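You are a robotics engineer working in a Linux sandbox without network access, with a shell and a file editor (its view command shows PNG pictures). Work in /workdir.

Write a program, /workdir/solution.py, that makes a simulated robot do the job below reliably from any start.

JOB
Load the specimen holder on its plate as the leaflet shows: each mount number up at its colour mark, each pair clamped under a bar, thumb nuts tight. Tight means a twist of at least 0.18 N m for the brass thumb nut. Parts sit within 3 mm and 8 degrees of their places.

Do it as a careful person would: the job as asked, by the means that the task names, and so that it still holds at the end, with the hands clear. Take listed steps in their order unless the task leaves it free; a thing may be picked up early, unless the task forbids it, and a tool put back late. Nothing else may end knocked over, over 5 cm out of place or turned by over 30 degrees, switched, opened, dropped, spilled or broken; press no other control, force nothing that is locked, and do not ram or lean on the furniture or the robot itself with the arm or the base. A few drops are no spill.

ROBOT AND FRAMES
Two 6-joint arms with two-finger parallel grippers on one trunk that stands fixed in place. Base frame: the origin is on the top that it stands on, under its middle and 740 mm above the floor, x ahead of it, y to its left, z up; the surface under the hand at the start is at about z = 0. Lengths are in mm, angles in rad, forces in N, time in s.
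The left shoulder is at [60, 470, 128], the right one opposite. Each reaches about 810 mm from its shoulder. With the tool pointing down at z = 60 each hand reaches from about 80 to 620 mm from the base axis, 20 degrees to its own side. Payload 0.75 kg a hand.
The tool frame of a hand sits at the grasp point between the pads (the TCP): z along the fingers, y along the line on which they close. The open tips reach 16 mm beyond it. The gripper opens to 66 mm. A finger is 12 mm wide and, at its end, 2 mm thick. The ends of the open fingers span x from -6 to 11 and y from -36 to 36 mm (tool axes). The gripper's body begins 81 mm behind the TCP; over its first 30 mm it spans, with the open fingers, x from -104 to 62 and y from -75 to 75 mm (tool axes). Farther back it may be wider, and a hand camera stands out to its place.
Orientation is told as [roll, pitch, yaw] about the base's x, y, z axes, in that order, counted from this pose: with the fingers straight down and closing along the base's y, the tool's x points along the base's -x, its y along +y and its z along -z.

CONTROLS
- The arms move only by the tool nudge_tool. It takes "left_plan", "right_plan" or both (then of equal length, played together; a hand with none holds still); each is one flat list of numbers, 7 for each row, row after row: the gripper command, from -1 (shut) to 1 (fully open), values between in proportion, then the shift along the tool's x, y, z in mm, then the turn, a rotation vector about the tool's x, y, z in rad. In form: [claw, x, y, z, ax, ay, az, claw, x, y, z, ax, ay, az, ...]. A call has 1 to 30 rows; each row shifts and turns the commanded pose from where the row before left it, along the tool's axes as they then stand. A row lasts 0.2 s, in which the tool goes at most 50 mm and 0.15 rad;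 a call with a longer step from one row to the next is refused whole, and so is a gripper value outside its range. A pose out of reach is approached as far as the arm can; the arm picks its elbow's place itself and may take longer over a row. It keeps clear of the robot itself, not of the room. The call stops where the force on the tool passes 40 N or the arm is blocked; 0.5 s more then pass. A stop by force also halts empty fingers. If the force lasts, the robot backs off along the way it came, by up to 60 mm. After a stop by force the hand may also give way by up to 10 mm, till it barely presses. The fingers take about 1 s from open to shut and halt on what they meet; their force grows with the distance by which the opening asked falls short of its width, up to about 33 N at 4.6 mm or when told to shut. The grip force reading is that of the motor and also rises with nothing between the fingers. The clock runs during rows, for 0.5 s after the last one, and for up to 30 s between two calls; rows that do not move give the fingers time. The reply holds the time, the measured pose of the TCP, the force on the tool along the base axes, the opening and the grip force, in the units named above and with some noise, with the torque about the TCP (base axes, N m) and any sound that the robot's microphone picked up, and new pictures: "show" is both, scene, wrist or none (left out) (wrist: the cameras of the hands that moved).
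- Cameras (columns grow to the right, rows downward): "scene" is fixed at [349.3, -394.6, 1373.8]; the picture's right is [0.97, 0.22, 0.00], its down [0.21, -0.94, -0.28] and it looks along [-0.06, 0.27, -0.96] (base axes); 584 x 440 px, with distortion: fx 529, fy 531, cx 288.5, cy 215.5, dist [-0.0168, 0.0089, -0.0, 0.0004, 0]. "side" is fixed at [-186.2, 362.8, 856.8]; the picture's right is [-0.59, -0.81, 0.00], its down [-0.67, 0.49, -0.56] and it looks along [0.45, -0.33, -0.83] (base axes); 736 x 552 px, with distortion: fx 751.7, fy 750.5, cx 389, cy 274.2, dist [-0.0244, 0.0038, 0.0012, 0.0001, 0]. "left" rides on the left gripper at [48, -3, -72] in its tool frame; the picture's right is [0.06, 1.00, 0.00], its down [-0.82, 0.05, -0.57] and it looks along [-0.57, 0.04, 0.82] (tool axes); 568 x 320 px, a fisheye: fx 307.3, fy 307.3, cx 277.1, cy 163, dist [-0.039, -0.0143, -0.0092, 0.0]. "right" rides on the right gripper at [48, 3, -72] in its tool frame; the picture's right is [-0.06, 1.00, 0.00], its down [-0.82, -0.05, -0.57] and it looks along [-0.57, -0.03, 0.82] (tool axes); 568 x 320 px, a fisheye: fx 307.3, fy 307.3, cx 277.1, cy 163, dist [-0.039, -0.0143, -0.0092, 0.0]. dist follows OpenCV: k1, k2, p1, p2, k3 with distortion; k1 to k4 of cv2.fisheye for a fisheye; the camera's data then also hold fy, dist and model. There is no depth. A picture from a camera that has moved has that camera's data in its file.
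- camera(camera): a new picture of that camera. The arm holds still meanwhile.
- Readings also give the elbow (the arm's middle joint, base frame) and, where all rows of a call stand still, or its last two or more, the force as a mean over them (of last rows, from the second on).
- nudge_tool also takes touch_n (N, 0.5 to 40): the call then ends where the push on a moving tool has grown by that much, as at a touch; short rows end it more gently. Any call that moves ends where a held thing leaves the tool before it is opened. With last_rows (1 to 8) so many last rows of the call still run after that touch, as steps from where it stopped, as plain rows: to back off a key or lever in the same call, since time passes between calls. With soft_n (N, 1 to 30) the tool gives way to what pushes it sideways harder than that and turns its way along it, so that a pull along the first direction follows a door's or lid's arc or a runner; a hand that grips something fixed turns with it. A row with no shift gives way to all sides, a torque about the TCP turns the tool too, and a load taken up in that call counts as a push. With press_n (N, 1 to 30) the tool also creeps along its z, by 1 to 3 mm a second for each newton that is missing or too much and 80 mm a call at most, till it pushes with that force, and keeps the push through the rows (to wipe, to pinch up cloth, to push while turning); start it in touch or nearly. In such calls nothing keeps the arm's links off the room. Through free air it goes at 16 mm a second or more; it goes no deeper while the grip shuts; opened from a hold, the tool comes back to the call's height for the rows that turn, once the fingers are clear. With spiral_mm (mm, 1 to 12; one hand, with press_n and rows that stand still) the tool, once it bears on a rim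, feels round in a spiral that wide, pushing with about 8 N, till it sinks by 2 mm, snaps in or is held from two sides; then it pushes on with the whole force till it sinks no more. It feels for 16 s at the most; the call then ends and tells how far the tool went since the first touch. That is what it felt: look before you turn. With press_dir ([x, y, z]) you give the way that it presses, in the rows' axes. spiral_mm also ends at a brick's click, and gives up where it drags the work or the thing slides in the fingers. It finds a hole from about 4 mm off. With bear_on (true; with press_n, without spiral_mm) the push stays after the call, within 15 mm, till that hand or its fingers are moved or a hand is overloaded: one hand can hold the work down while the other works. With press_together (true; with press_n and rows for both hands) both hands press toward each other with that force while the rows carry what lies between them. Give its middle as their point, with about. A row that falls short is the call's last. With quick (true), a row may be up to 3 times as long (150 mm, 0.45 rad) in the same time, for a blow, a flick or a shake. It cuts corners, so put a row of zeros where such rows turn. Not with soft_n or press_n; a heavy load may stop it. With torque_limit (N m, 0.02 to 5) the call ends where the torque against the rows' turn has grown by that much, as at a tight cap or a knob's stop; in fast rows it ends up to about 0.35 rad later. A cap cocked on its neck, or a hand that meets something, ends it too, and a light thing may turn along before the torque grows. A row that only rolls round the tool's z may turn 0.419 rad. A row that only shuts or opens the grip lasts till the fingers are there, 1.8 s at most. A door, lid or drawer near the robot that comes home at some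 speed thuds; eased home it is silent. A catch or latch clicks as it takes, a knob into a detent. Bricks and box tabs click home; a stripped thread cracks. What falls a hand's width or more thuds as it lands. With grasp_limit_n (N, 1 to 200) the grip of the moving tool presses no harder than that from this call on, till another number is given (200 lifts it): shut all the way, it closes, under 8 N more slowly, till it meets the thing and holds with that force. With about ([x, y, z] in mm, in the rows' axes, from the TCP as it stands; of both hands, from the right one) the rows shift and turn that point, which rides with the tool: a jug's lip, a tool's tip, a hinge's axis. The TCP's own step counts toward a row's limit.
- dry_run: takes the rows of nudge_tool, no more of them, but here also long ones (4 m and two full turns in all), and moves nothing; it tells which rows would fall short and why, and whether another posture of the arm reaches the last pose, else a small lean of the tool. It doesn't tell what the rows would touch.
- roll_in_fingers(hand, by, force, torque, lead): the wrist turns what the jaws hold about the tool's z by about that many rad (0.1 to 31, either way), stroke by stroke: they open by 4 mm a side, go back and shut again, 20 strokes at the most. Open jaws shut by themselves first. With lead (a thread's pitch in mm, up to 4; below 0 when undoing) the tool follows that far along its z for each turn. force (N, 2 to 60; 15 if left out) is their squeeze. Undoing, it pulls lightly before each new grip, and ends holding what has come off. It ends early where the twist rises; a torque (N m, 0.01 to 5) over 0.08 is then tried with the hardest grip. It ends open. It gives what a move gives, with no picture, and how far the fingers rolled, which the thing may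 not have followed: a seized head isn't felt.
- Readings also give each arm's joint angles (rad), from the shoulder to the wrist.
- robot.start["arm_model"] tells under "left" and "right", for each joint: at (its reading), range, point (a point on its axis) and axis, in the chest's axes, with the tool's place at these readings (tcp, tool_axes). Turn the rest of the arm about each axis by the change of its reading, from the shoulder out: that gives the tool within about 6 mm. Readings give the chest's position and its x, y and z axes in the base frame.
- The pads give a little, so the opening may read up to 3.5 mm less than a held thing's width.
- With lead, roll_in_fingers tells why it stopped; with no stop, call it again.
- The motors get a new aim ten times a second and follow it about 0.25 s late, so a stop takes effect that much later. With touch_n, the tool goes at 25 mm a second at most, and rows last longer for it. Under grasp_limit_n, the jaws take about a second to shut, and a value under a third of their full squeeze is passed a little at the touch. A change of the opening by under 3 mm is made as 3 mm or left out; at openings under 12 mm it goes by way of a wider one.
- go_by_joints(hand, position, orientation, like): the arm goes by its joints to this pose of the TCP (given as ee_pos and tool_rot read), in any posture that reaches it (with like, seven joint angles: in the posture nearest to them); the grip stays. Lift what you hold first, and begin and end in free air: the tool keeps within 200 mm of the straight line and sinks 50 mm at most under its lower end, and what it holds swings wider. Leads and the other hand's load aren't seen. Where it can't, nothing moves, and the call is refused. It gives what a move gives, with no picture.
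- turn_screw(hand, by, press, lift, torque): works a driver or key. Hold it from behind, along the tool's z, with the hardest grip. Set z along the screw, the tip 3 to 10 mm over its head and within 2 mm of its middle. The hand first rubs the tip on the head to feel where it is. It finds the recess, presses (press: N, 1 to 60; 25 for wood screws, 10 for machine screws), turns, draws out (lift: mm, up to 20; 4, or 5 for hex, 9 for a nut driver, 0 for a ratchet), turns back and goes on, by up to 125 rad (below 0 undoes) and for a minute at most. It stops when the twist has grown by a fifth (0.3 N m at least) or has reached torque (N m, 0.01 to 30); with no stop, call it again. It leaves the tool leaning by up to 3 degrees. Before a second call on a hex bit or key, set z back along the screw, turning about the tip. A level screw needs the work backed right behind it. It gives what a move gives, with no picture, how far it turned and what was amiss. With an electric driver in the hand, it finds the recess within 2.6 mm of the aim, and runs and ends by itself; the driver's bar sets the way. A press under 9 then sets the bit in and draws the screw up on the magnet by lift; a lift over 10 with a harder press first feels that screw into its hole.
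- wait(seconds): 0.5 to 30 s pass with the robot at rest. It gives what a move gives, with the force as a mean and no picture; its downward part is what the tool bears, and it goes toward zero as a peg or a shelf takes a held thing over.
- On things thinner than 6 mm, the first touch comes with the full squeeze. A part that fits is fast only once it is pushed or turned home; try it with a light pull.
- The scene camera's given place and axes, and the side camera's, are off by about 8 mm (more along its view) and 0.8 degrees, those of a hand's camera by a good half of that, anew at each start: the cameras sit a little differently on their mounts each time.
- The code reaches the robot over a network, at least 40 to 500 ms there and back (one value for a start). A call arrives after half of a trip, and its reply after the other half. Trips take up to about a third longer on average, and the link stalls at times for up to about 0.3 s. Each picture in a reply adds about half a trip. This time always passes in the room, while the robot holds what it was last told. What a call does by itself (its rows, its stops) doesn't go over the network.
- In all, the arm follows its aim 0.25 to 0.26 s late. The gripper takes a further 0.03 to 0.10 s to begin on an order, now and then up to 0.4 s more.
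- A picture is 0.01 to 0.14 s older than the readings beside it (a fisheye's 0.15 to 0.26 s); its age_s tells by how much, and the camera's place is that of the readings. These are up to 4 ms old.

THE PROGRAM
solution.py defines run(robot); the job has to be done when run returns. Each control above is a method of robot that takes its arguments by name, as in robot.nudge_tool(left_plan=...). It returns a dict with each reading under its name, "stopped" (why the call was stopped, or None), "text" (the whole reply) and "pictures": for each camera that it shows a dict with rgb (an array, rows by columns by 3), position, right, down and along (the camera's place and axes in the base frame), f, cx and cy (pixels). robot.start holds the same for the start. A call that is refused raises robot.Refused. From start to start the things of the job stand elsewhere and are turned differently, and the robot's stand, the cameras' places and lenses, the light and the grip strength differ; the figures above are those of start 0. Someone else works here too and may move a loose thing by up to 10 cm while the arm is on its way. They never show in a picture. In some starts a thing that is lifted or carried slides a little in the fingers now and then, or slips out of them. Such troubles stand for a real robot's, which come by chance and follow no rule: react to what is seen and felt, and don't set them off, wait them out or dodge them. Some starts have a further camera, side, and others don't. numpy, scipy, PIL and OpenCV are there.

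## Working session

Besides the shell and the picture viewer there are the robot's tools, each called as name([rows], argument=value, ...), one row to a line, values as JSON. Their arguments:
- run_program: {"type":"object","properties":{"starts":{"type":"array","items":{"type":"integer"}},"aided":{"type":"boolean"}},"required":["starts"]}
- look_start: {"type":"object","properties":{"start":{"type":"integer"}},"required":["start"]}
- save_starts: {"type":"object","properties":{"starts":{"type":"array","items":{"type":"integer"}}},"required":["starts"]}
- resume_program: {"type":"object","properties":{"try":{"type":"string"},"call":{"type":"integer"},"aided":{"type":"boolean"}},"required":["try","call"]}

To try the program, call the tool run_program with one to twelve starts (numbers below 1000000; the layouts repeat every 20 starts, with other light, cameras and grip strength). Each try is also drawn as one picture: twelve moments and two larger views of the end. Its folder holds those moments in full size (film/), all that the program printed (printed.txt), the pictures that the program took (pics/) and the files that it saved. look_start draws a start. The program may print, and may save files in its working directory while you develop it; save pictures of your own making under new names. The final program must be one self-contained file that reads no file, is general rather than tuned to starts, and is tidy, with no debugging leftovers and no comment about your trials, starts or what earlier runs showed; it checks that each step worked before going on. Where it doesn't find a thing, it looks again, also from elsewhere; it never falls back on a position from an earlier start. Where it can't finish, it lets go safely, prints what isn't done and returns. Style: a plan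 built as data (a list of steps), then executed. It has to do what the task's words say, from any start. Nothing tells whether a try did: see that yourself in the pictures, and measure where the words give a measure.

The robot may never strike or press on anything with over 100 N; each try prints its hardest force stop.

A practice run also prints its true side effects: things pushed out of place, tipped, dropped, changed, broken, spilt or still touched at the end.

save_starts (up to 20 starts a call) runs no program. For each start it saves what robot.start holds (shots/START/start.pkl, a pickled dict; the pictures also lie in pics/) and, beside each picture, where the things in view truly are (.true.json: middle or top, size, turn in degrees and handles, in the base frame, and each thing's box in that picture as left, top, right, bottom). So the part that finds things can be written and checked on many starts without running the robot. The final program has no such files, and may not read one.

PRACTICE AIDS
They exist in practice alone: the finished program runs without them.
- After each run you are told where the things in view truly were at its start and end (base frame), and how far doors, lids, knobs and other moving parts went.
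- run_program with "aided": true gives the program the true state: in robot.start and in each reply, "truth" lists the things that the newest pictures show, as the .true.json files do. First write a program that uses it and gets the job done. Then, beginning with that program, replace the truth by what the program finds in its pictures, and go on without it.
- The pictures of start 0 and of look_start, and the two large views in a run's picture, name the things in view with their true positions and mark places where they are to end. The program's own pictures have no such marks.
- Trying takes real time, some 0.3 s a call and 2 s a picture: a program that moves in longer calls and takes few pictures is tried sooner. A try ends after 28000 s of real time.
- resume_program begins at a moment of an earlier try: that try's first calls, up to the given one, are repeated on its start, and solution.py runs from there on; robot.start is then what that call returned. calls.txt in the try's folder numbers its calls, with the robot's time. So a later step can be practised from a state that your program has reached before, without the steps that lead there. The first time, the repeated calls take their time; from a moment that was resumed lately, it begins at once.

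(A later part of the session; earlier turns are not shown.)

```bash
cd /workdir && grep -h "pick bar\|set down" runs/032_start*/out.txt | sed 's/array//g; s/  */ /g' | awk '{t=$NF; sub(/\)/,"",t); if (t+0>8 && t+0<172) print}' | sed "s/change.*('true'/true/" | cut -c1-130
```

```text
[279 653] pick bar black [ 36.92 255.94 20.04] 0.87 true, ([ 37., 256., 20.]), -30.0, 90)
[290 676] pick bar black [ 32.37 256.89 20.04] 0.85 true, ([ 32., 257., 20.]), -26.0, 90)
[299 697] set down [-110.43 280.33 21.49] 44 ('true', ([-111., 281., 21.]), 91.0, 44)
[227 486] pick bar black [-17.21 174.43 25.63] 0.72 true, ([-18., 173., 25.]), -85.0, 13)
[242 525] pick bar black [-20.29 237.75 23.64] 0.69 true, ([-20., 237., 23.]), -73.0, 11)
[276 605] pick bar black [-39.43 148.37 24.72] 0.82 true, ([-39., 148., 25.]), -140.0, 81)
[287 632] pick bar black [-58.68 154.88 24.82] 0.76 true, ([-58., 155., 24.]), -107.0, 169)
[291 587] pick bar black [-15.77 180.76 24.1 ] 0.77 true, ([-15., 181., 23.]), -54.0, 11)
```

run_program(starts=[3000,3004,3007,3010,3012,3015], aided=true)

```text
start 3000: the program ran to its end; ended at 544 s after 240 calls; force stops 0; side effects: none; picture: runs/033_start3000/film.png
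truly, at the start (base frame, mm): six-place holder disc middle [320.0, 160.0, 41.0], turned -90.0 degrees; red bolt section mount middle [254.0, -186.0, 23.0], turned -54.0 degrees; red bolt section mount middle [424.0, -277.0, 23.0], turned 18.0 degrees; mount clamp bar middle [265.0, 300.0, 25.0], turned -90.0 degrees; green bolt section mount middle [357.0, -225.0, 23.0], turned -34.0 degrees; green bolt section mount middle [248.0, -335.0, 23.0], turned -45.0 degrees; mount clamp bar middle [320.0, 300.0, 25.0], turned -90.0 degrees; black bolt section mount middle [380.0, -165.0, 23.0], turned 109.0 degrees; black bolt section mount middle [270.0, -235.0, 23.0], turned -90.0 degrees; mount clamp bar middle [375.0, 300.0, 25.0], turned -90.0 degrees; brass thumb nut middle [231.0, -418.0, 20.0], turned -14.0 degrees; brass thumb nut middle [320.0, -365.0, 20.0], turned -90.0 degrees; brass thumb nut middle [419.0, -410.0, 20.0], turned -91.0 degrees; loading plate middle [320.0, -35.0, 26.0], turned -90.0 degrees; specimen holder work board middle [310.0, -35.0, 10.0], turned -90.0 degrees; specimen holder leaflet middle [545.0, -35.0, 133.0], turned -90.0 degrees
truly, at the end (base frame, mm): six-place holder disc middle [320.0, -35.0, 45.0], turned -90.0 degrees; red bolt section mount middle [282.0, -13.0, 38.0], turned -7.0 degrees; red bolt section mount middle [281.0, -57.0, 38.0], turned 63.0 degrees; mount clamp bar middle [265.0, 300.0, 25.0], turned -90.0 degrees; green bolt section mount middle [320.0, -81.0, 38.0], turned -28.0 degrees; green bolt section mount middle [359.0, -58.0, 38.0], turned -106.0 degrees; mount clamp bar middle [320.0, 300.0, 25.0], turned -90.0 degrees; black bolt section mount middle [360.0, -13.0, 38.0], turned 40.0 degrees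; black bolt section mount middle [321.0, 10.0, 38.0], turned -149.0 degrees; mount clamp bar middle [375.0, 300.0, 25.0], turned -90.0 degrees; brass thumb nut middle [231.0, -418.0, 20.0], turned -14.0 degrees; brass thumb nut middle [320.0, -365.0, 20.0], turned -90.0 degrees; brass thumb nut middle [419.0, -410.0, 20.0], turned -91.0 degrees; orange cloth middle [279.0, -532.0, 22.0], its own corners [[346.0, -505.0, 17.0], [326.0, -617.0, 22.0], [333.0, -561.0, 52.0], [242.0, -446.0, 1.0]], 22% lying open; loading plate middle [320.0, -35.0, 26.0], turned -90.0 degrees; specimen holder work board middle [310.0, -35.0, 10.0], turned -90.0 degrees
red mount 1 into its pocket: injected drop
red mount 2 into its pocket: injected drop
green mount 1 into its pocket: injected drop
green mount 2 into its pocket: injected drop
black mount 1 into its pocket: injected drop
black mount 2 into its pocket: injected drop

start 3004: the program ran to its end; ended at 609 s after 239 calls; force stops 0; side effects: none; picture: runs/033_start3004/film.png
truly, at the start (base frame, mm): six-place holder disc middle [320.0, 160.0, 41.0], turned -90.0 degrees; red bolt section mount middle [278.0, -160.0, 23.0], turned -18.0 degrees; red bolt section mount middle [414.0, -265.0, 23.0], turned 159.0 degrees; mount clamp bar middle [265.0, 300.0, 25.0], turned -90.0 degrees; green bolt section mount middle [360.0, -235.0, 23.0], turned -90.0 degrees; green bolt section mount middle [249.0, -306.0, 23.0], turned 144.0 degrees; mount clamp bar middle [320.0, 300.0, 25.0], turned -90.0 degrees; black bolt section mount middle [374.0, -189.0, 23.0], turned 73.0 degrees; black bolt section mount middle [270.0, -235.0, 23.0], turned -90.0 degrees; mount clamp bar middle [375.0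, 300.0, 25.0], turned -90.0 degrees; brass thumb nut middle [249.0, -412.0, 20.0], turned 134.0 degrees; brass thumb nut middle [300.0, -368.0, 20.0], turned 171.0 degrees; brass thumb nut middle [370.0, -403.0, 20.0], turned 12.0 degrees; orange cloth middle [279.0, -532.0, 22.0], its own corners [[346.0, -505.0, 17.0], [326.0, -617.0, 22.0], [333.0, -561.0, 52.0], [242.0, -446.0, 1.0]], 22% lying open; loading plate middle [320.0, -35.0, 26.0], turned -90.0 degrees; specimen holder work board middle [310.0, -35.0, 10.0], turned -90.0 degrees
truly, at the end (base frame, mm): six-place holder disc middle [320.0, -35.0, 45.0], turned -90.0 degrees; red bolt section mount middle [281.0, -12.0, 38.0], turned 53.0 degrees; red bolt section mount middle [281.0, -58.0, 38.0], turned -125.0 degrees; mount clamp bar middle [265.0, 300.0, 25.0], turned -90.0 degrees; green bolt section mount middle [359.0, -57.0, 38.0], turned -149.0 degrees; green bolt section mount middle [320.0, -81.0, 38.0], turned 160.0 degrees; mount clamp bar middle [320.0, 300.0, 25.0], turned -90.0 degrees; black bolt section mount middle [320.0, 9.0, 38.0], turned 79.0 degrees; black bolt section mount middle [359.0, -13.0, 38.0], turned -14.0 degrees; mount clamp bar middle [375.0, 300.0, 25.0], turned -90.0 degrees; brass thumb nut middle [249.0, -412.0, 20.0], turned 134.0 degrees; brass thumb nut middle [300.0, -368.0, 20.0], turned 171.0 degrees; brass thumb nut middle [370.0, -403.0, 20.0], turned 12.0 degrees; orange cloth middle [279.0, -532.0, 22.0], its own corners [[346.0, -505.0, 17.0], [326.0, -617.0, 22.0], [333.0, -561.0, 52.0], [242.0, -446.0, 1.0]], 22% lying open; loading plate middle [320.0, -35.0, 26.0], turned -90.0 degrees; specimen holder work board middle [310.0, -35.0, 10.0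], turned -90.0 degrees
red mount 1 into its pocket: injected drop
red mount 2 into its pocket: injected drop
green mount 1 into its pocket: injected drop
green mount 2 into its pocket: injected drop
black mount 1 into its pocket: injected drop
black mount 2 into its pocket: injected drop

start 3007: the program ran to its end; ended at 556 s after 271 calls; force stops 0; side effects: none; picture: runs/033_start3007/film.png
truly, at the start (base frame, mm): six-place holder disc middle [320.0, 160.0, 41.0], turned -90.0 degrees; red bolt section mount middle [291.0, -167.0, 23.0], turned -126.0 degrees; red bolt section mount middle [360.0, -295.0, 23.0], turned -90.0 degrees; mount clamp bar middle [265.0, 300.0, 25.0], turned -90.0 degrees; green bolt section mount middle [386.0, -244.0, 23.0], turned -117.0 degrees; green bolt section mount middle [300.0, -323.0, 23.0], turned 140.0 degrees; mount clamp bar middle [320.0, 300.0, 25.0], turned -90.0 degrees; black bolt section mount middle [346.0, -157.0, 23.0], turned -122.0 degrees; black bolt section mount middle [270.0, -235.0, 23.0], turned -90.0 degrees; mount clamp bar middle [375.0, 300.0, 25.0], turned -90.0 degrees; brass thumb nut middle [215.0, -360.0, 20.0], turned 92.0 degrees; brass thumb nut middle [331.0, -398.0, 20.0], turned 155.0 degrees; brass thumb nut middle [388.0, -387.0, 20.0], turned -78.0 degrees; loading plate middle [320.0, -35.0, 26.0], turned -90.0 degrees; specimen holder work board middle [310.0, -35.0, 10.0], turned -90.0 degrees; specimen holder leaflet middle [545.0, -35.0, 133.0], turned -90.0 degrees
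truly, at the end (base frame, mm): six-place holder disc middle [320.0, -35.0, 45.0], turned -90.0 degrees; red bolt section mount middle [281.0, -58.0, 38.0], turned -115.0 degrees; red bolt section mount middle [281.0, -13.0, 38.0], turned -18.0 degrees; mount clamp bar middle [265.0, 300.0, 25.0], turned -90.0 degrees; green bolt section mount middle [321.0, -80.0, 38.0], turned -117.0 degrees; green bolt section mount middle [359.0, -57.0, 38.0], turned 11.0 degrees; mount clamp bar middle [320.0, 300.0, 25.0], turned -90.0 degrees; black bolt section mount middle [360.0, -13.0, 38.0], turned -40.0 degrees; black bolt section mount middle [321.0, 10.0, 38.0], turned -7.0 degrees; mount clamp bar middle [375.0, 300.0, 25.0], turned -90.0 degrees; brass thumb nut middle [215.0, -360.0, 20.0], turned 92.0 degrees; brass thumb nut middle [331.0, -398.0, 20.0], turned 155.0 degrees; brass thumb nut middle [388.0, -387.0, 20.0], turned -78.0 degrees; orange cloth middle [279.0, -532.0, 22.0], its own corners [[346.0, -505.0, 17.0], [326.0, -617.0, 22.0], [333.0, -561.0, 52.0], [242.0, -446.0, 1.0]], 22% lying open; loading plate middle [320.0, -35.0, 26.0], turned -90.0 degrees; specimen holder work board middle [310.0, -35.0, 10.0], turned -90.0 degrees
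red mount 1 into its pocket: injected drop
red mount 2 into its pocket: injected drop
green mount 1 into its pocket: injected drop
green mount 2 into its pocket: injected drop
black mount 1 into its pocket: injected drop
black mount 2 into its pocket: injected drop

start 3010: the program ran to its end; ended at 1505 s after 520 calls; force stops 0; side effects: none; picture: runs/033_start3010/film.png
truly, at the start (base frame, mm): six-place holder disc middle [320.0, 160.0, 41.0], turned -90.0 degrees; red bolt section mount middle [270.0, -175.0, 23.0], turned -90.0 degrees; red bolt section mount middle [390.0, -304.0, 23.0], turned -50.0 degrees; mount clamp bar middle [265.0, 300.0, 25.0], turned -90.0 degrees; green bolt section mount middle [396.0, -226.0, 23.0], turned -162.0 degrees; green bolt section mount middle [270.0, -295.0, 23.0], turned -90.0 degrees; mount clamp bar middle [320.0, 300.0, 25.0], turned -90.0 degrees; black bolt section mount middle [360.0, -175.0, 23.0], turned -90.0 degrees; black bolt section mount middle [270.0, -235.0, 23.0], turned -90.0 degrees; mount clamp bar middle [375.0, 300.0, 25.0], turned -90.0 degrees; brass thumb nut middle [260.0, -365.0, 20.0], turned -90.0 degrees; brass thumb nut middle [292.0, -408.0, 20.0], turned -10.0 degrees; brass thumb nut middle [406.0, -426.0, 20.0], turned 3.0 degrees; loading plate middle [320.0, -35.0, 26.0], turned -90.0 degrees; specimen holder work board middle [310.0, -35.0, 10.0], turned -90.0 degrees; specimen holder leaflet middle [545.0, -35.0, 133.0], turned -90.0 degrees
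truly, at the end (base frame, mm): six-place holder disc middle [320.0, -36.0, 45.0], turned -90.0 degrees; red bolt section mount middle [281.0, -58.0, 38.0], turned -90.0 degrees; red bolt section mount middle [282.0, -13.0, 38.0], turned 25.0 degrees; mount clamp bar middle [265.0, 300.0, 25.0], turned -90.0 degrees; green bolt section mount middle [360.0, -58.0, 38.0], turned 172.0 degrees; green bolt section mount middle [321.0, -80.0, 38.0], turned -91.0 degrees; mount clamp bar middle [320.0, 300.0, 25.0], turned -90.0 degrees; black bolt section mount middle [360.0, -175.0, 23.0], turned -90.0 degrees; black bolt section mount middle [360.0, -14.0, 43.0], turned 117.0 degrees; mount clamp bar middle [375.0, 300.0, 25.0], turned -90.0 degrees; brass thumb nut middle [260.0, -365.0, 20.0], turned -90.0 degrees; brass thumb nut middle [292.0, -408.0, 20.0], turned -10.0 degrees; brass thumb nut middle [406.0, -426.0, 20.0], turned 3.0 degrees; orange cloth middle [279.0, -532.0, 22.0], its own corners [[346.0, -505.0, 17.0], [326.0, -617.0, 22.0], [333.0, -561.0, 52.0], [242.0, -446.0, 1.0]], 22% lying open; loading plate middle [320.0, -36.0, 26.0], turned -90.0 degrees; specimen holder work board middle [310.0, -35.0, 10.0], turned -90.0 degrees
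red mount 1 into its pocket: injected drop
red mount 2 into its pocket: injected drop
green mount 1 into its pocket: injected drop
green mount 2 into its pocket: injected drop
black mount 1 into its pocket: injected drop
black mount 1 into its pocket: it cannot be got hold of
black mount 1 into its pocket: the right arm does not reach
black mount 1 into its pocket: it cannot be got hold of
Not done: black mount 1 into its pocket
Not done: black mount 2 into its pocket

start 3012: the program ran to its end; ended at 452 s after 184 calls; force stops 0; side effects: none; picture: runs/033_start3012/film.png
truly, at the start (base frame, mm): six-place holder disc middle [320.0, 160.0, 41.0], turned -90.0 degrees; red bolt section mount middle [270.0, -175.0, 23.0], turned -90.0 degrees; red bolt section mount middle [360.0, -295.0, 23.0], turned -90.0 degrees; mount clamp bar middle [265.0, 300.0, 25.0], turned -90.0 degrees; green bolt section mount middle [366.0, -248.0, 23.0], turned 156.0 degrees; green bolt section mount middle [262.0, -312.0, 23.0], turned -157.0 degrees; mount clamp bar middle [320.0, 300.0, 25.0], turned -90.0 degrees; black bolt section mount middle [398.0, -186.0, 23.0], turned 22.0 degrees; black bolt section mount middle [251.0, -228.0, 23.0], turned 129.0 degrees; mount clamp bar middle [375.0, 300.0, 25.0], turned -90.0 degrees; brass thumb nut middle [236.0, -379.0, 20.0], turned -60.0 degrees; brass thumb nut middle [344.0, -400.0, 20.0], turned -114.0 degrees; brass thumb nut middle [417.0, -399.0, 20.0], turned 34.0 degrees; loading plate middle [320.0, -35.0, 26.0], turned -90.0 degrees; specimen holder work board middle [310.0, -35.0, 10.0], turned -90.0 degrees; specimen holder leaflet middle [545.0, -35.0, 133.0], turned -90.0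 degrees
truly, at the end (base frame, mm): six-place holder disc middle [320.0, -35.0, 45.0], turned -90.0 degrees; red bolt section mount middle [281.0, -58.0, 38.0], turned -69.0 degrees; red bolt section mount middle [281.0, -13.0, 38.0], turned -20.0 degrees; mount clamp bar middle [265.0, 300.0, 25.0], turned -90.0 degrees; green bolt section mount middle [320.0, -79.0, 42.0], turned 162.0 degrees; green bolt section mount middle [262.0, -312.0, 23.0], turned -157.0 degrees; mount clamp bar middle [320.0, 300.0, 25.0], turned -90.0 degrees; black bolt section mount middle [398.0, -186.0, 23.0], turned 23.0 degrees; black bolt section mount middle [251.0, -228.0, 23.0], turned 129.0 degrees; mount clamp bar middle [375.0, 300.0, 25.0], turned -90.0 degrees; brass thumb nut middle [236.0, -379.0, 20.0], turned -60.0 degrees; brass thumb nut middle [344.0, -400.0, 20.0], turned -114.0 degrees; brass thumb nut middle [417.0, -399.0, 20.0], turned 34.0 degrees; orange cloth middle [279.0, -532.0, 22.0], its own corners [[346.0, -505.0, 17.0], [326.0, -617.0, 22.0], [333.0, -561.0, 52.0], [242.0, -446.0, 1.0]], 22% lying open; loading plate middle [320.0, -35.0, 26.0], turned -90.0 degrees; specimen holder work board middle [310.0, -35.0, 10.0], turned -90.0 degrees
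red mount 1 into its pocket: injected drop
red mount 2 into its pocket: injected drop
green mount 1 into its pocket: injected drop
green mount 1 into its pocket: it cannot be got hold of
green mount 1 into its pocket: it cannot be got hold of
green mount 1 into its pocket: it cannot be got hold of
Not done: green mount 1 into its pocket
Not done: green mount 2 into its pocket
Not done: black mount 1 into its pocket
Not done: black mount 2 into its pocket

start 3015: the program ran to its end; ended at 629 s after 271 calls; force stops 0; side effects: none; picture: runs/033_start3015/film.png
truly, at the start (base frame, mm): six-place holder disc middle [320.0, 160.0, 41.0], turned -90.0 degrees; red bolt section mount middle [274.0, -155.0, 23.0], turned -137.0 degrees; red bolt section mount middle [452.0, -320.0, 17.0], turned -116.0 degrees; mount clamp bar middle [265.0, 300.0, 25.0], turned -90.0 degrees; green bolt section mount middle [360.0, -235.0, 23.0], turned -90.0 degrees; green bolt section mount middle [301.0, -290.0, 23.0], turned -141.0 degrees; mount clamp bar middle [320.0, 300.0, 25.0], turned -90.0 degrees; black bolt section mount middle [364.0, -186.0, 23.0], turned -94.0 degrees; black bolt section mount middle [296.0, -229.0, 23.0], turned 134.0 degrees; mount clamp bar middle [375.0, 300.0, 25.0], turned -90.0 degrees; brass thumb nut middle [271.0, -383.0, 20.0], turned 97.0 degrees; brass thumb nut middle [320.0, -365.0, 20.0], turned -90.0 degrees; brass thumb nut middle [451.0, -434.0, 10.0], turned -88.0 degrees; loading plate middle [320.0, -35.0, 26.0], turned -90.0 degrees; specimen holder work board middle [310.0, -35.0, 10.0], turned -90.0 degrees; specimen holder leaflet middle [545.0, -35.0, 133.0], turned -90.0 degrees
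truly, at the end (base frame, mm): six-place holder disc middle [320.0, -36.0, 45.0], turned -90.0 degrees; red bolt section mount middle [282.0, -13.0, 38.0], turned -88.0 degrees; red bolt section mount middle [281.0, -59.0, 38.0], turned 38.0 degrees; mount clamp bar middle [265.0, 300.0, 25.0], turned -90.0 degrees; green bolt section mount middle [360.0, -58.0, 38.0], turned 68.0 degrees; green bolt section mount middle [320.0, -81.0, 38.0], turned -124.0 degrees; mount clamp bar middle [320.0, 300.0, 25.0], turned -90.0 degrees; black bolt section mount middle [359.0, -13.0, 38.0], turned -24.0 degrees; black bolt section mount middle [320.0, 9.0, 38.0], turned -153.0 degrees; mount clamp bar middle [375.0, 300.0, 25.0], turned -90.0 degrees; brass thumb nut middle [271.0, -383.0, 20.0], turned 97.0 degrees; brass thumb nut middle [320.0, -365.0, 20.0], turned -90.0 degrees; brass thumb nut middle [451.0, -434.0, 10.0], turned -87.0 degrees; orange cloth middle [279.0, -532.0, 22.0], its own corners [[346.0, -505.0, 17.0], [326.0, -617.0, 22.0], [333.0, -561.0, 52.0], [242.0, -446.0, 1.0]], 22% lying open; loading plate middle [320.0, -35.0, 26.0], turned -90.0 degrees; specimen holder work board middle [310.0, -35.0, 10.0], turned -90.0 degrees
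red mount 1 into its pocket: injected drop
red mount 2 into its pocket: injected drop
green mount 1 into its pocket: injected drop
green mount 2 into its pocket: injected drop
black mount 1 into its pocket: injected drop
black mount 2 into its pocket: injected drop
```

```bash
cd /workdir && ls && wc -l src/*.py && cat build.sh && cat lg.sh && cat devhead.py
```

```text
A.pkl
VS.pkl
__pycache__
ba.pkl
bak
brass.pkl
build.sh
dev.py
devhead.py
ds.py
dv.py
e.py
ed.py
exp
exp_cal.py
faces.pkl
final.py
index.pkl
kin.py
lg.sh
mont.py
n1.py
n10.py
n11.py
n2.py
n3.py
n4.py
n5.py
n6.py
n7.py
n8.py
n9.py
ortho.py
pics
pics.py
plot.py
r1.py
r2.py
rec.py
resume.txt
runs
shift.py
shots
sol.py
solution.py
solution_prev.py
src
start0
sumry.py
t1.py
t10.py
t2.py
t3.py
t4.py
t5.py
t6.py
t7.py
t8.py
t9.py
tq.py
u1.py
u10.py
u11.py
u12.py
u13.py
u14.py
u15.py
u16.py
u17.py
u2.py
u3.py
u4.py
u5.py
u6.py
u7.py
u8.py
u9.py
v
vis0.py
  333 src/a_geom.py
  176 src/b_view.py
  334 src/c_arm.py
  270 src/d_parts.py
  260 src/e_station.py
  541 src/f_job.py
 1914 total
#!/bin/bash
# sol.py: development build with logging; final.py: clean build
cd /workdir; cat src/[a-z]_*.py devhead.py > sol.py; cat src/[a-z]_*.py | grep -v '#dev$' > final.py
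python -m py_compile sol.py final.py
case "$1" in dev) cp sol.py solution.py;; final) cp final.py solution.py;; esac
#!/bin/bash
# lg.sh RUN FROM TO : log lines between two call numbers
awk -v a=$2 -v b=$3 '{n=substr($1,2)+0; if ($1 !~ /^\[/ || (n>=a && n<=b)) print}' runs/$1/out.txt | grep '^\[' | cut -c1-${4:-170} | sed 's/array//g; s/  */ /g'


# ================================================================ development harness
import os, sys, pickle, time, traceback, copy
sys.path.insert(0, '/workdir')
from rec import Recorder
np.set_printoptions(precision=2, suppress=True, linewidth=250, legacy='1.25')
DEV = {}
def log(*a):
    if 'f' in DEV: print('[%d %.0f]' % (DEV['R'].n, next((l[2]['clock'] for l in DEV['R'].log[::-1] if l[2].get('clock')), 0)), *a, file=DEV['f'], flush=True)
    elif DEV.get('echo'): print(*a)
def truth(part):
    R = DEV.get('R'); T = R and R.truth
    if not T: return ''
    y0 = {1: 65, 16: 65, 13: 15}.get(int(os.getcwd().split('start')[-1].split('_')[0]) % 20, -35)
    key = {'mount': part.colour + ' bolt', 'bar': 'clamp bar'}.get(part.kind, part.kind)
    c = [(np.array(t['centre']) - (320, y0, 0), t['yaw'], t['tilt']) for t in T if key in t['name']]
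    return ('true', *min(c, key=lambda t: np.linalg.norm(t[0][:2] - part.p[:2]))) if c else 'no truth'
def true_gap(part, tool):
    t = truth(part)
    return ('true-hold', (t[1] - part.p) @ tool[:3, :3], t[3]) if isinstance(t, tuple) else ''
def freeze(x):
    if isinstance(x, Thing): return ('THING', x.kind, x.colour, x.T.copy(), x.score, {k: v for k, v in x.__dict__.items() if k not in ('kind', 'colour', 'T', 'score', 'shape')})
    if isinstance(x, list): return [freeze(t) for t in x]
    return copy.copy(x)
def thaw(x):
    if isinstance(x, tuple) and x and isinstance(x[0], str) and x[0] == 'THING':
        t = Thing(x[1], SHAPES[x[1]], x[3], x[2], x[4]); t.__dict__.update(x[5]); return t
    if isinstance(x, list): return [thaw(t) for t in x]
    return x
def snapshot(job):
    done = {k: job.placed.index(v) for k, v in job.done.items()}
    arms = {s: {k: freeze(v) for k, v in a.__dict__.items() if k not in ('robot', 'links', 'reply')} for s, a in job.arms.items()}
    return dict(arms=arms, job={k: freeze(v) for k, v in job.__dict__.items() if k not in ('robot', 'arms', 'done')}, done=done)
def restore(job, snap):
    for s, d in snap['arms'].items(): job.arms[s].__dict__.update({k: thaw(v) for k, v in d.items()})
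    job.__dict__.update({k: thaw(v) for k, v in snap['job'].items()})
    job.done = {k: job.placed[i] for k, i in snap.get('done', {}).items()}
def mark(job):
    if 'f' in DEV: DEV.setdefault('snaps', {})[DEV['R'].n] = snapshot(job); log('MARK')
real_look = Station.look
def dev_look(self, arm, *a, **k):
    before = snapshot(self) if 'f' in DEV else None
    view = real_look(self, arm, *a, **k)
    if 'f' in DEV:
        copy = lambda ts: [(t.kind, t.colour, t.T.copy(), t.score) for t in ts if t]
        DEV.setdefault('looks', {})[DEV['R'].n] = dict(side=arm.side, T=view.T, tool=arm.tool, q=arm.q, opening=arm.opening, wood=view.wood,
            loose=copy(self.loose), placed=copy(self.placed), held=copy([self.held]), sighted=arm.sightings[-1][1] if arm.sightings else None, before=before, after=snapshot(self))
    return view
Station.look = dev_look
real_send = Arm.send
def dev_send(self, steps):
    job, rng = DEV.get('job'), DEV.get('rng')
    if rng and job.held and self.grip == 0 and len(steps) >= 12 and np.abs(np.array(steps)[:, :3]).sum() > 80 and rng.random() < DEV['p'].get(job.held.kind, 0) and DEV['drops'][len(job.done)] < DEV['most']:
        DEV['drops'][len(job.done)] += 1
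        k = int(min(rng.integers(5, max(6, len(steps) - 2)), rng.integers(8, 27)))
        plan = [float(v) for i, step in enumerate(steps[:k + 2]) for v in (-1 if i < k else 2 * (width_of(job.held, job.hold) + 7) / OPEN - 1, *step)]
        self.robot.nudge_tool(**{self.side + '_plan': plan})
        self.read(self.robot.nudge_tool(**{self.side + '_plan': [-1, 0, 0, 0, 0, 0, 0] * 2}))
        self.aim = self.q.copy(); log('DROP', job.held.kind, (self.tool @ job.hold)[:3, 3])
        raise Trouble('injected drop')
    real_send(self, steps)
Arm.send = dev_send
def run(robot):
    DEV['R'] = R = Recorder(robot); DEV['f'] = open('out.txt', 'w')
    try:
        if robot.start.get('clock', 1) > 0:
            old, n = open('/workdir/resume.txt').read().split()
            R.start = pickle.load(open(f'/workdir/runs/{old}/log.pkl', 'rb'))[0][2]; R.log[0] = ('start', {}, R.start); R.n = int(n)
            job = Job(R); restore(job, pickle.load(open(f'/workdir/runs/{old}/snaps.pkl', 'rb'))[int(n)]); Job.get_bearings = lambda s: None
        else:
            job = Job(R)
        DEV['job'] = job; number = int(os.getcwd().split('start')[-1].split('_')[0])
        if 1000 <= number < 5000:
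            DEV['rng'] = np.random.default_rng(number); PLAN[:] = [s for s in PLAN if s.action == 'put'][:[13, 10, 7, 13][number // 1000 - 1]]
            DEV['p'] = [dict(disc=.6, mount=.4, bar=.7, nut=.7), dict(bar=1), dict(mount=1), dict(nut=1)][number // 1000 - 1]
            DEV['most'] = 2 if number // 1000 in (2, 4) else 1; DEV['drops'] = Counter()
        if os.path.exists('/workdir/exp/now.py'): exec(open('/workdir/exp/now.py').read(), globals()); experiment(job)
        else: job.run()
    except Exception:
        log(traceback.format_exc()); print(traceback.format_exc()[-400:])
    finally:
        R.save(); pickle.dump(DEV.get('looks'), open('looks.pkl', 'wb')); pickle.dump(DEV.get('snaps'), open('snaps.pkl', 'wb')); log('END cpu', round(time.process_time()))
```

```bash
cd /workdir && cat src/a_geom.py src/b_view.py
```

```text
import itertools
from collections import Counter
from contextlib import suppress
from dataclasses import dataclass, field
from functools import cache, cached_property

import cv2
import numpy as np

cv2.setNumThreads(1)


# ---------------------------------------------------------------- poses

X, Y, Z = np.eye(3)
DEG = np.pi / 180


def unit(v):
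    return v / (np.linalg.norm(v, axis=-1, keepdims=True) + 1e-12)


def rot(w):
    """Rotation matrix of a rotation vector."""
    return cv2.Rodrigues(np.asarray(w, float))[0]


def rotvec(R):
    """Rotation vector of a rotation matrix."""
    w = np.array([R[2, 1] - R[1, 2], R[0, 2] - R[2, 0], R[1, 0] - R[0, 1]]) / 2
    sin, cos = np.linalg.norm(w), (np.trace(R) - 1) / 2
    if sin < 1e-4 and cos < 0:
        return cv2.Rodrigues(np.ascontiguousarray(R))[0].ravel()
    return w * (np.arctan2(sin, cos) / sin if sin > 1e-12 else 1.0)


def pose(p=(0, 0, 0), R=np.eye(3)):
    T = np.eye(4)
    T[:3, :3], T[:3, 3] = R, p
    return T


def from_axes(p, axes):
    """Pose from three axes that are given with few digits."""
    u, _, vt = np.linalg.svd(np.array(axes, float).T)
    return pose(p, u @ vt)


def inv(T):
    return pose(-T[:3, :3].T @ T[:3, 3], T[:3, :3].T)


def apply(T, P):
    return np.asarray(P, float) @ T[:3, :3].T + T[:3, 3]


def shifted(T, d):
    return pose(T[:3, 3] + d, T[:3, :3])


def nudged(T, x):
    """T shifted by x[:3] and turned about its own origin by x[3:], in the outer axes."""
    return pose(T[:3, 3] + x[:3], rot(x[3:]) @ T[:3, :3])


def gap(A, B):
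    """The x for which nudged(B, x) is A."""
    return np.r_[A[:3, 3] - B[:3, 3], rotvec(A[:3, :3] @ B[:3, :3].T)]


def alike(A, B, shift, turn):
    """Whether two poses differ by less than that (mm, degrees)."""
    x = gap(A, B)
    return bool(np.linalg.norm(x[:3]) < shift and np.linalg.norm(x[3:]) < turn * DEG)


def flat(p, yaw=0.0):
    return pose(p, rot(Z * yaw))


def yaw_of(T):
    return np.arctan2(T[1, 0], T[0, 0])


def tilt_of(T):
    return np.arccos(np.clip(T[2, 2], -1, 1))


def wrap(a, period=2 * np.pi):
    return (a + period / 2) % period - period / 2


def polar(r, a, z=0.0):
    return np.array([r * np.cos(a), r * np.sin(a), z])


DOWN = np.diag([-1.0, 1.0, -1.0])


def hand_pose(p, yaw=0.0, lean=0.0):
    """Tool pose with the fingers down, leaning by `lean` about the line on which they close."""
    return pose(p, rot(Z * yaw) @ rot(Y * lean) @ DOWN)


def spread(shift, turn, axes=np.eye(3)):
    """Information matrix of a pose from its standard deviations (mm, degrees) along given axes."""
    L = np.zeros((6, 6))
    L[:3, :3] = axes @ np.diag(1 / np.square(np.ones(3) * shift)) @ axes.T
    L[3:, 3:] = axes @ np.diag(1 / np.square(np.ones(3) * turn * DEG)) @ axes.T
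    return L


# ---------------------------------------------------------------- shapes

@dataclass
class Solid:
    """An upright box or cylinder in its part's frame, with round holes (x, y, radius)."""
    centre: np.ndarray
    half: np.ndarray
    round: bool
    holes: tuple = ()

    def distance(self, P):
        d = np.abs(P - self.centre)
        if self.round:
            d = np.c_[np.hypot(d[:, 0], d[:, 1]) - self.half[0], d[:, 2] - self.half[2]]
        else:
            d = d - self.half
        outer = np.linalg.norm(np.maximum(d, 0), axis=1) + np.minimum(d.max(1), 0)
        return np.max([outer] + [r - np.hypot(P[:, 0] - x, P[:, 1] - y) for x, y, r in self.holes], axis=0)

    def points(self):
        """A grid of points that fills it."""
        P = np.array(list(itertools.product(*(np.linspace(-h, h, int(h / 3.5) + 2) for h in self.half))))
        if self.round:
            P[:, :2] *= np.minimum(1, self.half[0] / (np.hypot(P[:, :1], P[:, 1:2]) + 1e-9))
        return (P + self.centre)[self.distance(P + self.centre) < 0.01]

    def hides(self, P, eye, margin):
        """Which of the points the solid, grown by margin, hides from the eye."""
        o, d, half = P - self.centre, eye - P + 1e-9, self.half + margin
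        a, b = (-half - o) / d, (half - o) / d
        t0, t1 = np.maximum(np.minimum(a, b).max(1), 0), np.minimum(np.maximum(a, b).min(1), 1)
        if self.round:
            dd, od = (d[:, :2] ** 2).sum(1), (o[:, :2] * d[:, :2]).sum(1)
            root = np.sqrt(np.maximum(od ** 2 - dd * ((o[:, :2] ** 2).sum(1) - half[0] ** 2), 0))
            t0, t1 = np.maximum(t0, (-od - root) / dd), np.minimum(t1, (-od + root) / dd)
        hidden = t1 > t0
        for x, y, r in self.holes:
            ends = [np.hypot(*(P[:, :2] + t[:, None] * d[:, :2] - (x, y)).T) for t in (t0, t1)]
            hidden &= np.maximum(*ends) > r - margin
        return hidden


def cylinder(r, z0, z1, at=(0, 0), holes=()):
    return Solid(np.array([at[0], at[1], (z0 + z1) / 2]), np.array([r, r, (z1 - z0) / 2]), True, holes)


def box(hx, hy, z0, z1, at=(0, 0), holes=()):
    return Solid(np.array([at[0], at[1], (z0 + z1) / 2]), np.array([hx, hy, (z1 - z0) / 2]), False, holes)


def ring(r, z, at=(0, 0), n=32):
    """Edge samples are rows of a point and its tangent."""
    a = (np.arange(n) + 0.5) * 2 * np.pi / n
    return np.c_[at[0] + r * np.cos(a), at[1] + r * np.sin(a), z + 0 * a, -np.sin(a), np.cos(a), 0 * a]


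def line(a, b, step):
    a, b = np.array(a, float), np.array(b, float)
    n = max(2, round(np.linalg.norm(b - a) / step))
    t = (np.arange(n)[:, None] + 1) / (n + 1)
    return np.c_[a + t * (b - a), np.tile(unit(b - a), (n, 1))]


CORNERS = np.array([(-1, -1), (1, -1), (1, 1), (-1, 1)])


def frame(hx, hy, z, step, at=(0, 0)):
    c = np.c_[CORNERS * (hx, hy) + at, np.full(4, z)]
    return np.vstack([line(c[i - 1], c[i], step) for i in range(4)])


def moved(T, edges):
    return np.c_[apply(T, edges[:, :3]), edges[:, 3:] @ T[:3, :3].T]


@dataclass
class Shape:
    solids: list
    edges: np.ndarray = field(default_factory=lambda: np.zeros((0, 6)))
    outlined: list = field(default_factory=list)

    @cached_property
    def points(self):
        return np.vstack([s.points() for s in self.solids])

    @cached_property
    def radius(self):
        return max(np.linalg.norm(s.centre) + np.hypot(s.half[0], s.half[2] if s.round else np.hypot(*s.half[1:]))
                   for s in self.solids)

    def edges_from(self, eye):
        """The edges that the eye sees, with the outlines of the round sides."""
        E = [self.edges]
        for s in self.outlined:
            dx, dy = (eye - s.centre)[:2]
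            if np.hypot(dx, dy) > 1.5 * s.half[0]:
                for side in (-1, 1):
                    p = s.centre + polar(s.half[0], np.arctan2(dy, dx) + side * np.arccos(s.half[0] / np.hypot(dx, dy)))
                    E.append(line(p - Z * s.half[2], p + Z * s.half[2], 3))
        E = np.vstack(E)
        return E[~self.hides(E[:, :3], eye, -0.3)]

    def hides(self, P, eye, margin):
        return np.any([s.hides(P, eye, margin) for s in self.solids], axis=0)

    def distance(self, P):
        return np.min([s.distance(P) for s in self.solids], axis=0)


# The work's frame has its origin on the bench under the middle of the loading plate, x away from the robot.
BOARD_TOP, RACK_TOP, PLATE_TOP, PIN_TOP = 12.0, 20.0, 24.0, 40.0
BOARD_MIDDLE, BOARD_HALF, PLATE_HALF = (-10.0, 0.0), (130.0, 400.0), 80.0
PINS = [polar(58, a * DEG) for a in (0, 120)]

# Heights on the disc count from its underside.
DISC_RADIUS, LEDGE, DISC_TOP, KNOB_TOP, STUD_TOP = 69.0, 3.0, 12.0, 34.0, 42.0
MARKS = {'red': 180 * DEG, 'green': 300 * DEG, 'black': 60 * DEG}
POCKETS = {c: [polar(45, a + s * 30 * DEG) for s in (-1, 1)] for c, a in MARKS.items()}
STUDS = {c: polar(39, a) for c, a in MARKS.items()}


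def board_shape():
    pins = [cylinder(4, PLATE_TOP, PIN_TOP - 3, p) for p in PINS]
    solids = [box(*BOARD_HALF, 0, BOARD_TOP, BOARD_MIDDLE), box(PLATE_HALF, PLATE_HALF, BOARD_TOP, PLATE_TOP)]
    rim = frame(*np.subtract(BOARD_HALF, 0.4), BOARD_TOP, 7, BOARD_MIDDLE)
    by_leaflet = (rim[:, 0] > 0) & (np.abs(rim[:, 1]) < 220)  # too like the leaflet's own edge
    edges = [rim[~by_leaflet], frame(PLATE_HALF - 0.45, PLATE_HALF - 0.45, PLATE_TOP, 4)]
    return Shape(solids + pins, np.vstack(edges), pins)


def racks_shape():
    """The low wooden blocks on the board: the disc's rails, the bars' racks and the plate's brackets."""
    rails = [box(60, 4, BOARD_TOP, RACK_TOP, (0, y)) for y in (167, 223)]
    racks = [box(14, 4, BOARD_TOP, RACK_TOP, (x, y)) for x in (-55, 0, 55) for y in (315, 355)]
    return Shape(rails + racks + [box(13.5, 13.5, BOARD_TOP, RACK_TOP - 2, 73.5 * c) for c in CORNERS])


def disc_shape():
    pockets = [p for pair in POCKETS.values() for p in pair]
    bores = tuple((p[0], p[1], 5.0) for p in PINS)
    body = [cylinder(DISC_RADIUS, 0, DISC_TOP, holes=bores + tuple((p[0], p[1], 16.0) for p in pockets)),
            cylinder(DISC_RADIUS, 0, LEDGE, holes=bores)]
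    knob = cylinder(12, DISC_TOP, KNOB_TOP)
    studs = [cylinder(3, DISC_TOP, STUD_TOP - 1, p) for p in STUDS.values()]
    edges = [ring(DISC_RADIUS + 0.2, DISC_TOP, n=120), ring(12, KNOB_TOP)]
    edges += [ring(16.7, DISC_TOP, p, 20) for p in pockets] + [ring(12, LEDGE, p, 20) for p in pockets]
    edges += [ring(5.2, DISC_TOP, p, 8) for p in PINS]
    edges += [moved(flat(polar(60, a), a), frame(6, 11, DISC_TOP, 2.5)) for a in MARKS.values()]
    return Shape(body + [knob] + studs, np.vstack(edges), [knob] + studs)


def mount_shape():
    body = cylinder(15, -11, 11)
    return Shape([body], np.vstack([ring(14.75, 11), ring(14.9, -11)]), [body])


def nut_shape():
    bore = ((0, 0, 3.5),)
    head, collar = cylinder(12.9, -3.5, 7.5, holes=bore), cylinder(7.7, -7.5, -3.5, holes=bore)
    rings = [ring(12.65, 7.35), ring(12.8, -3.5), ring(3.55, 7.5, n=16), ring(7.7, -7.5, n=16), ring(3.5, -7.5, n=12)]
    return Shape([head, collar], np.vstack(rings), [head, collar])


def bar_shape():
    posts = [line((*c, -5), (*c, 5), 3) for c in CORNERS * (33, 8)]
    faces = [e for z in (-5, 5) for e in (frame(33, 7.8, z, 3), ring(4.55, z, n=14))]
    return Shape([box(33, 8, -5, 5, holes=((0, 0, 4.5),))], np.vstack(faces + posts))


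@dataclass(eq=False)
class Thing:
    kind: str
    shape: Shape
    T: np.ndarray
    colour: str = ''
    score: float = 0.0  # how well it fitted when it was last seen
    doubted: bool = False

    @property
    def sort(self):
        return self.kind, self.colour

    @property
    def p(self):
        return self.T[:3, 3]

    @property
    def points(self):
        return apply(self.T, self.shape.points)

    def at(self, T):
        return Thing(self.kind, self.shape, T, self.colour)

    def take_over(self, found):
        """Moves to where it was found; of the turns about its axis that look alike, to the one nearest its own."""
        turns = range(0, 360, {'disc': 360, 'bar': 180}.get(self.kind, 3))
        T = min((found.T @ flat((0, 0, 0), a * DEG) for a in turns), key=lambda T: np.abs(T - self.T).sum())
        self.doubted &= alike(T, self.T, 4, 9)
        self.T, self.score = T, found.score

    def distance(self, P):
        return self.shape.distance(apply(inv(self.T), P))

    def top_under(self, P):
        """The height of an upright thing's top under or over each point; 0 beside it."""
        Q, top = apply(inv(self.T), P), np.zeros(len(P))
        for s in self.shape.solids:
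            Q[:, 2] = s.centre[2]
            top = np.maximum(top, (s.distance(Q) <= 0) * (self.p[2] + s.centre[2] + s.half[2]))
        return top

    def hides(self, P, eye, margin):
        back = inv(self.T)
        return self.shape.hides(apply(back, P), apply(back, eye), margin)

    def edges_from(self, eye):
        return moved(self.T, self.shape.edges_from(apply(inv(self.T), eye)))


SHAPES = {'disc': disc_shape(), 'mount': mount_shape(), 'nut': nut_shape(), 'bar': bar_shape()}
BOARD, RACKS = Thing('board', board_shape(), np.eye(4)), Thing('racks', racks_shape(), np.eye(4))


# ---------------------------------------------------------------- pictures

class View:
    """A picture, its lens and the pose T of its camera."""

    def __init__(self, picture, T):
        self.rgb, self.T = picture['rgb'], T
        self.f = np.array([picture['f'], picture.get('fy', picture['f'])])
        self.c = np.array([picture['cx'], picture['cy']])
        self.k = np.array(picture.get('dist', np.zeros(5)))
        self.fisheye = picture.get('model') == 'fisheye'
        self.light = cv2.GaussianBlur((self.rgb.astype(np.float32) / 255) ** 2.2, (0, 0), 0.7)
        self.clear = np.zeros(self.rgb.shape[:2], np.uint8)
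        self.clear[4:-4, 4:-4] = 1
        if self.fisheye:
            self.clear &= cv2.circle(np.zeros_like(self.clear), self.c.astype(int), int(self.f[0]), 1, -1)

    @property
    def eye(self):
        return self.T[:3, 3]

    def pixels(self, P):
        x, y, z = np.moveaxis((P - self.eye) @ self.T[:3, :3], -1, 0)
        k = self.k
        if self.fisheye:
            r = np.hypot(x, y) + 1e-9
            t = np.minimum(np.arctan2(r, z), 1.25)
            s = t * np.polyval([k[3], k[2], k[1], k[0], 1], t * t) / r
            u = x * s, y * s
        else:
            x, y = (np.clip(a / np.maximum(z, 1), -1.5, 1.5) for a in (x, y))
            r2 = x * x + y * y
            s = np.polyval([k[4], k[1], k[0], 1], r2)
            u = (x * s + 2 * k[2] * x * y + k[3] * (r2 + 2 * x * x),
                 y * s + 2 * k[3] * x * y + k[2] * (r2 + 2 * y * y))
        return np.stack(u, -1) * self.f + self.c

    def ray(self, pixel):
        u = (np.asarray(pixel, float) - self.c) / self.f
        r = t = np.linalg.norm(u) + 1e-9
        for _ in range(8):
            t = min(1.25, r / np.polyval(np.r_[self.k[3::-1] if self.fisheye else self.k[1::-1], 1], t * t))
        return self.T[:3, :3] @ unit(np.r_[u / r * (np.tan(t) if self.fisheye else t), 1])

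    def onto(self, pixel, z):
        d = self.ray(pixel)
        return self.eye + d * (z - self.eye[2]) / min(d[2], -0.05)

    def cover(self, outline):
        """Marks what lies behind a polygon in space as hidden."""
        P = np.vstack([np.linspace(a, b, 20) for a, b in zip(outline, np.roll(outline, -1, 0))])
        polygon = [np.round(self.pixels(P)).astype(np.int32)]
        cv2.fillPoly(self.clear, polygon, 0)
        cv2.polylines(self.clear, polygon, True, 0, 5)

    def shows(self, P):
        u = np.clip(np.round(self.pixels(P)).astype(int), 0, np.array(self.clear.shape[::-1]) - 1)
        return self.clear[u[..., 1], u[..., 0]] > 0

    def sample(self, pixels):
        return cv2.remap(self.light, pixels.astype(np.float32), None, cv2.INTER_LINEAR,
                         borderMode=cv2.BORDER_REPLICATE)

    def across(self, E):
        """Pixels of edge samples and the directions across them."""
        u = self.pixels(E[:, :3])
        t = unit(self.pixels(E[:, :3] + 0.05 * E[:, 3:]) - u)
        return u, np.c_[-t[:, 1], t[:, 0]]

    def offsets(self, E, reach):
        """For each edge sample: pixels across it per mm, how far off the picture's edge is, and if there is one."""
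        u, n = self.across(E)
        s = np.arange(-reach - 1, reach + 1.01, 0.5)
        profile = self.sample(u[:, None] + s[:, None] * n[:, None])
        gain = 116 * (profile.mean(1, keepdims=True) + 0.01) ** -0.545
        slope = np.linalg.norm((profile[:, 2:] - profile[:, :-2]) * gain, axis=2)
        before, here, after, s = slope[:, :-2], slope[:, 1:-1], slope[:, 2:], s[2:-2]
        merit = here * (here >= np.maximum(before, after)) * np.exp(-0.5 * (s / (0.8 * reach)) ** 2)
        best = np.arange(len(E)), merit.argmax(1)
        bend = before[best] - 2 * here[best] + after[best] - 1e-9
        d = s[best[1]] + 0.5 * np.clip(0.5 * (before[best] - after[best]) / bend, -1, 1)
        g = np.stack([((self.pixels(E[:, :3] + 0.05 * e) - u) * n).sum(1) / 0.05 for e in np.eye(3)], 1)
        return g, d, (merit[best] > 0) & (here[best] > 5)

    @cached_property
    def edge_maps(self):
        """How much each pixel looks like an edge, for eight directions, with a blank border."""
        image = 16 * np.sqrt(cv2.GaussianBlur(self.rgb.astype(np.float32), (0, 0), 0.7) + 10)
        gx, gy = cv2.Sobel(image, cv2.CV_32F, 1, 0) / 8, cv2.Sobel(image, cv2.CV_32F, 0, 1) / 8
        xx, xy, yy = (gx * gx).sum(2), (gx * gy).sum(2), (gy * gy).sum(2)
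        turns = [(float(np.cos(k * np.pi / 8)), float(np.sin(k * np.pi / 8))) for k in range(8)]
        slopes = [np.sqrt(np.maximum(xx * c * c + 2 * xy * c * s + yy * s * s, 0)) for c, s in turns]
        maps = []
        for k in range(8):
            m = cv2.dilate(np.clip((slopes[k] - 1.5 * slopes[k - 4]) / 12, 0, 1), np.ones((3, 3)))
            maps.append(np.pad((cv2.GaussianBlur(m, (0, 0), 1.5) - 0.2) * self.clear, BORDER))
        return np.array(maps)

    def slide(self, E, span):
        """The best shift of the edges in the picture, up to span pixels, after its score."""
        u, n = self.across(E)
        k = np.round(np.arctan2(n[:, 1], n[:, 0]) / (np.pi / 8)).astype(int) % 8
        windows = np.lib.stride_tricks.sliding_window_view(self.edge_maps, (2 * span + 1,) * 2, axis=(1, 2))
        u = np.round(u).astype(int) + BORDER - span
        inside = np.all((u >= 0) & (u < windows.shape[2:0:-1]), axis=1)
        scores = windows[k[inside], u[inside, 1], u[inside, 0]].sum(0)
        row, column = np.unravel_index(scores.argmax(), scores.shape)
        return scores[row, column], np.array([column, row]) - span


BORDER = 90


@dataclass
class Match:
    """How well a model's edges lie on the picture's."""
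    hits: int = 0
    share: float = 0.0  # of the samples in view
    quality: float = 0.0  # the same, but near misses count in part and the worst direction counts extra
    information: np.ndarray = None


def fit(view, E, mover, expected, trust, reaches, faint=False):
    """Adjusts the pose of mover (the view itself, or what the edges E belong to) till E lies on the picture's edges.

    Samples that are marked as faint take little from the quality when they are not found.
    """
    if len(E) < 8:
        return Match()
    start = mover.T
    for reach in reaches:
        now = E if mover is view else moved(mover.T @ inv(start), E)
        g, d, found = view.offsets(now, reach)
        J = np.c_[g, np.cross(now[:, :3] - mover.T[:3, 3], g)] * (-1 if mover is view else 1)
        x = np.zeros(6)
        for _ in range(4):
            w = found / (1 + ((d - J @ x) / (0.25 * reach)) ** 2)
            H = J.T @ (J * w[:, None])
            x = np.linalg.solve(H + trust, J.T @ (w * d) + trust @ gap(expected, mover.T))
        mover.T = nudged(mover.T, x)
    misses = np.abs(d - J @ x) / np.maximum(1, 0.6 * np.linalg.norm(g, axis=1))
    hits, close = found & (misses < 1), found / (1 + misses ** 4)
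    weight = np.where(faint, 0.35, np.ones(len(E)))
    facing = (view.across(now)[1] @ np.array([polar(1, a)[:2] for a in np.arange(8) * np.pi / 8]).T) ** 8
    worst = np.min((weight * close @ facing + 1) / (weight @ facing + 2))
    return Match(int(hits.sum()), hits.mean(), 0.7 * np.average(close, weights=weight) + 0.3 * worst, H)


def edges_in(view, things, others=(), shown=True):
    """The edges of things that neither they nor the others hide from the view."""
    parts = []
    for thing in things:
        E = thing.edges_from(view.eye)
        E = E[view.shows(E[:, :3])] if shown else E
        for other in {*things, *others} - {thing}:
            E = E[~other.hides(E[:, :3], view.eye, -0.3)]
        parts.append(E)
    return np.vstack(parts)


def search_camera(view, things, steps, span):
    """Takes the best of the given changes of the camera's pose, each with the best change of its aim."""
    start, E, tried = view.T, edges_in(view, things, shown=False), []
    for step in steps:
        view.T = step(start)
        score, (du, dv) = view.slide(E, span)
        tried.append((score, view.T @ pose(R=rot([dv / view.f[1], -du / view.f[0], 0]))))
    view.T = max(tried, key=lambda t: t[0])[1]


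def locate_camera(view, things, others, trust, reaches=(6, 5, 4)):
    expected = view.T
    fit(view, edges_in(view, things, others), view, expected, trust, reaches)
    return fit(view, edges_in(view, things, others), view, expected, trust, (3, 2, 2))
```

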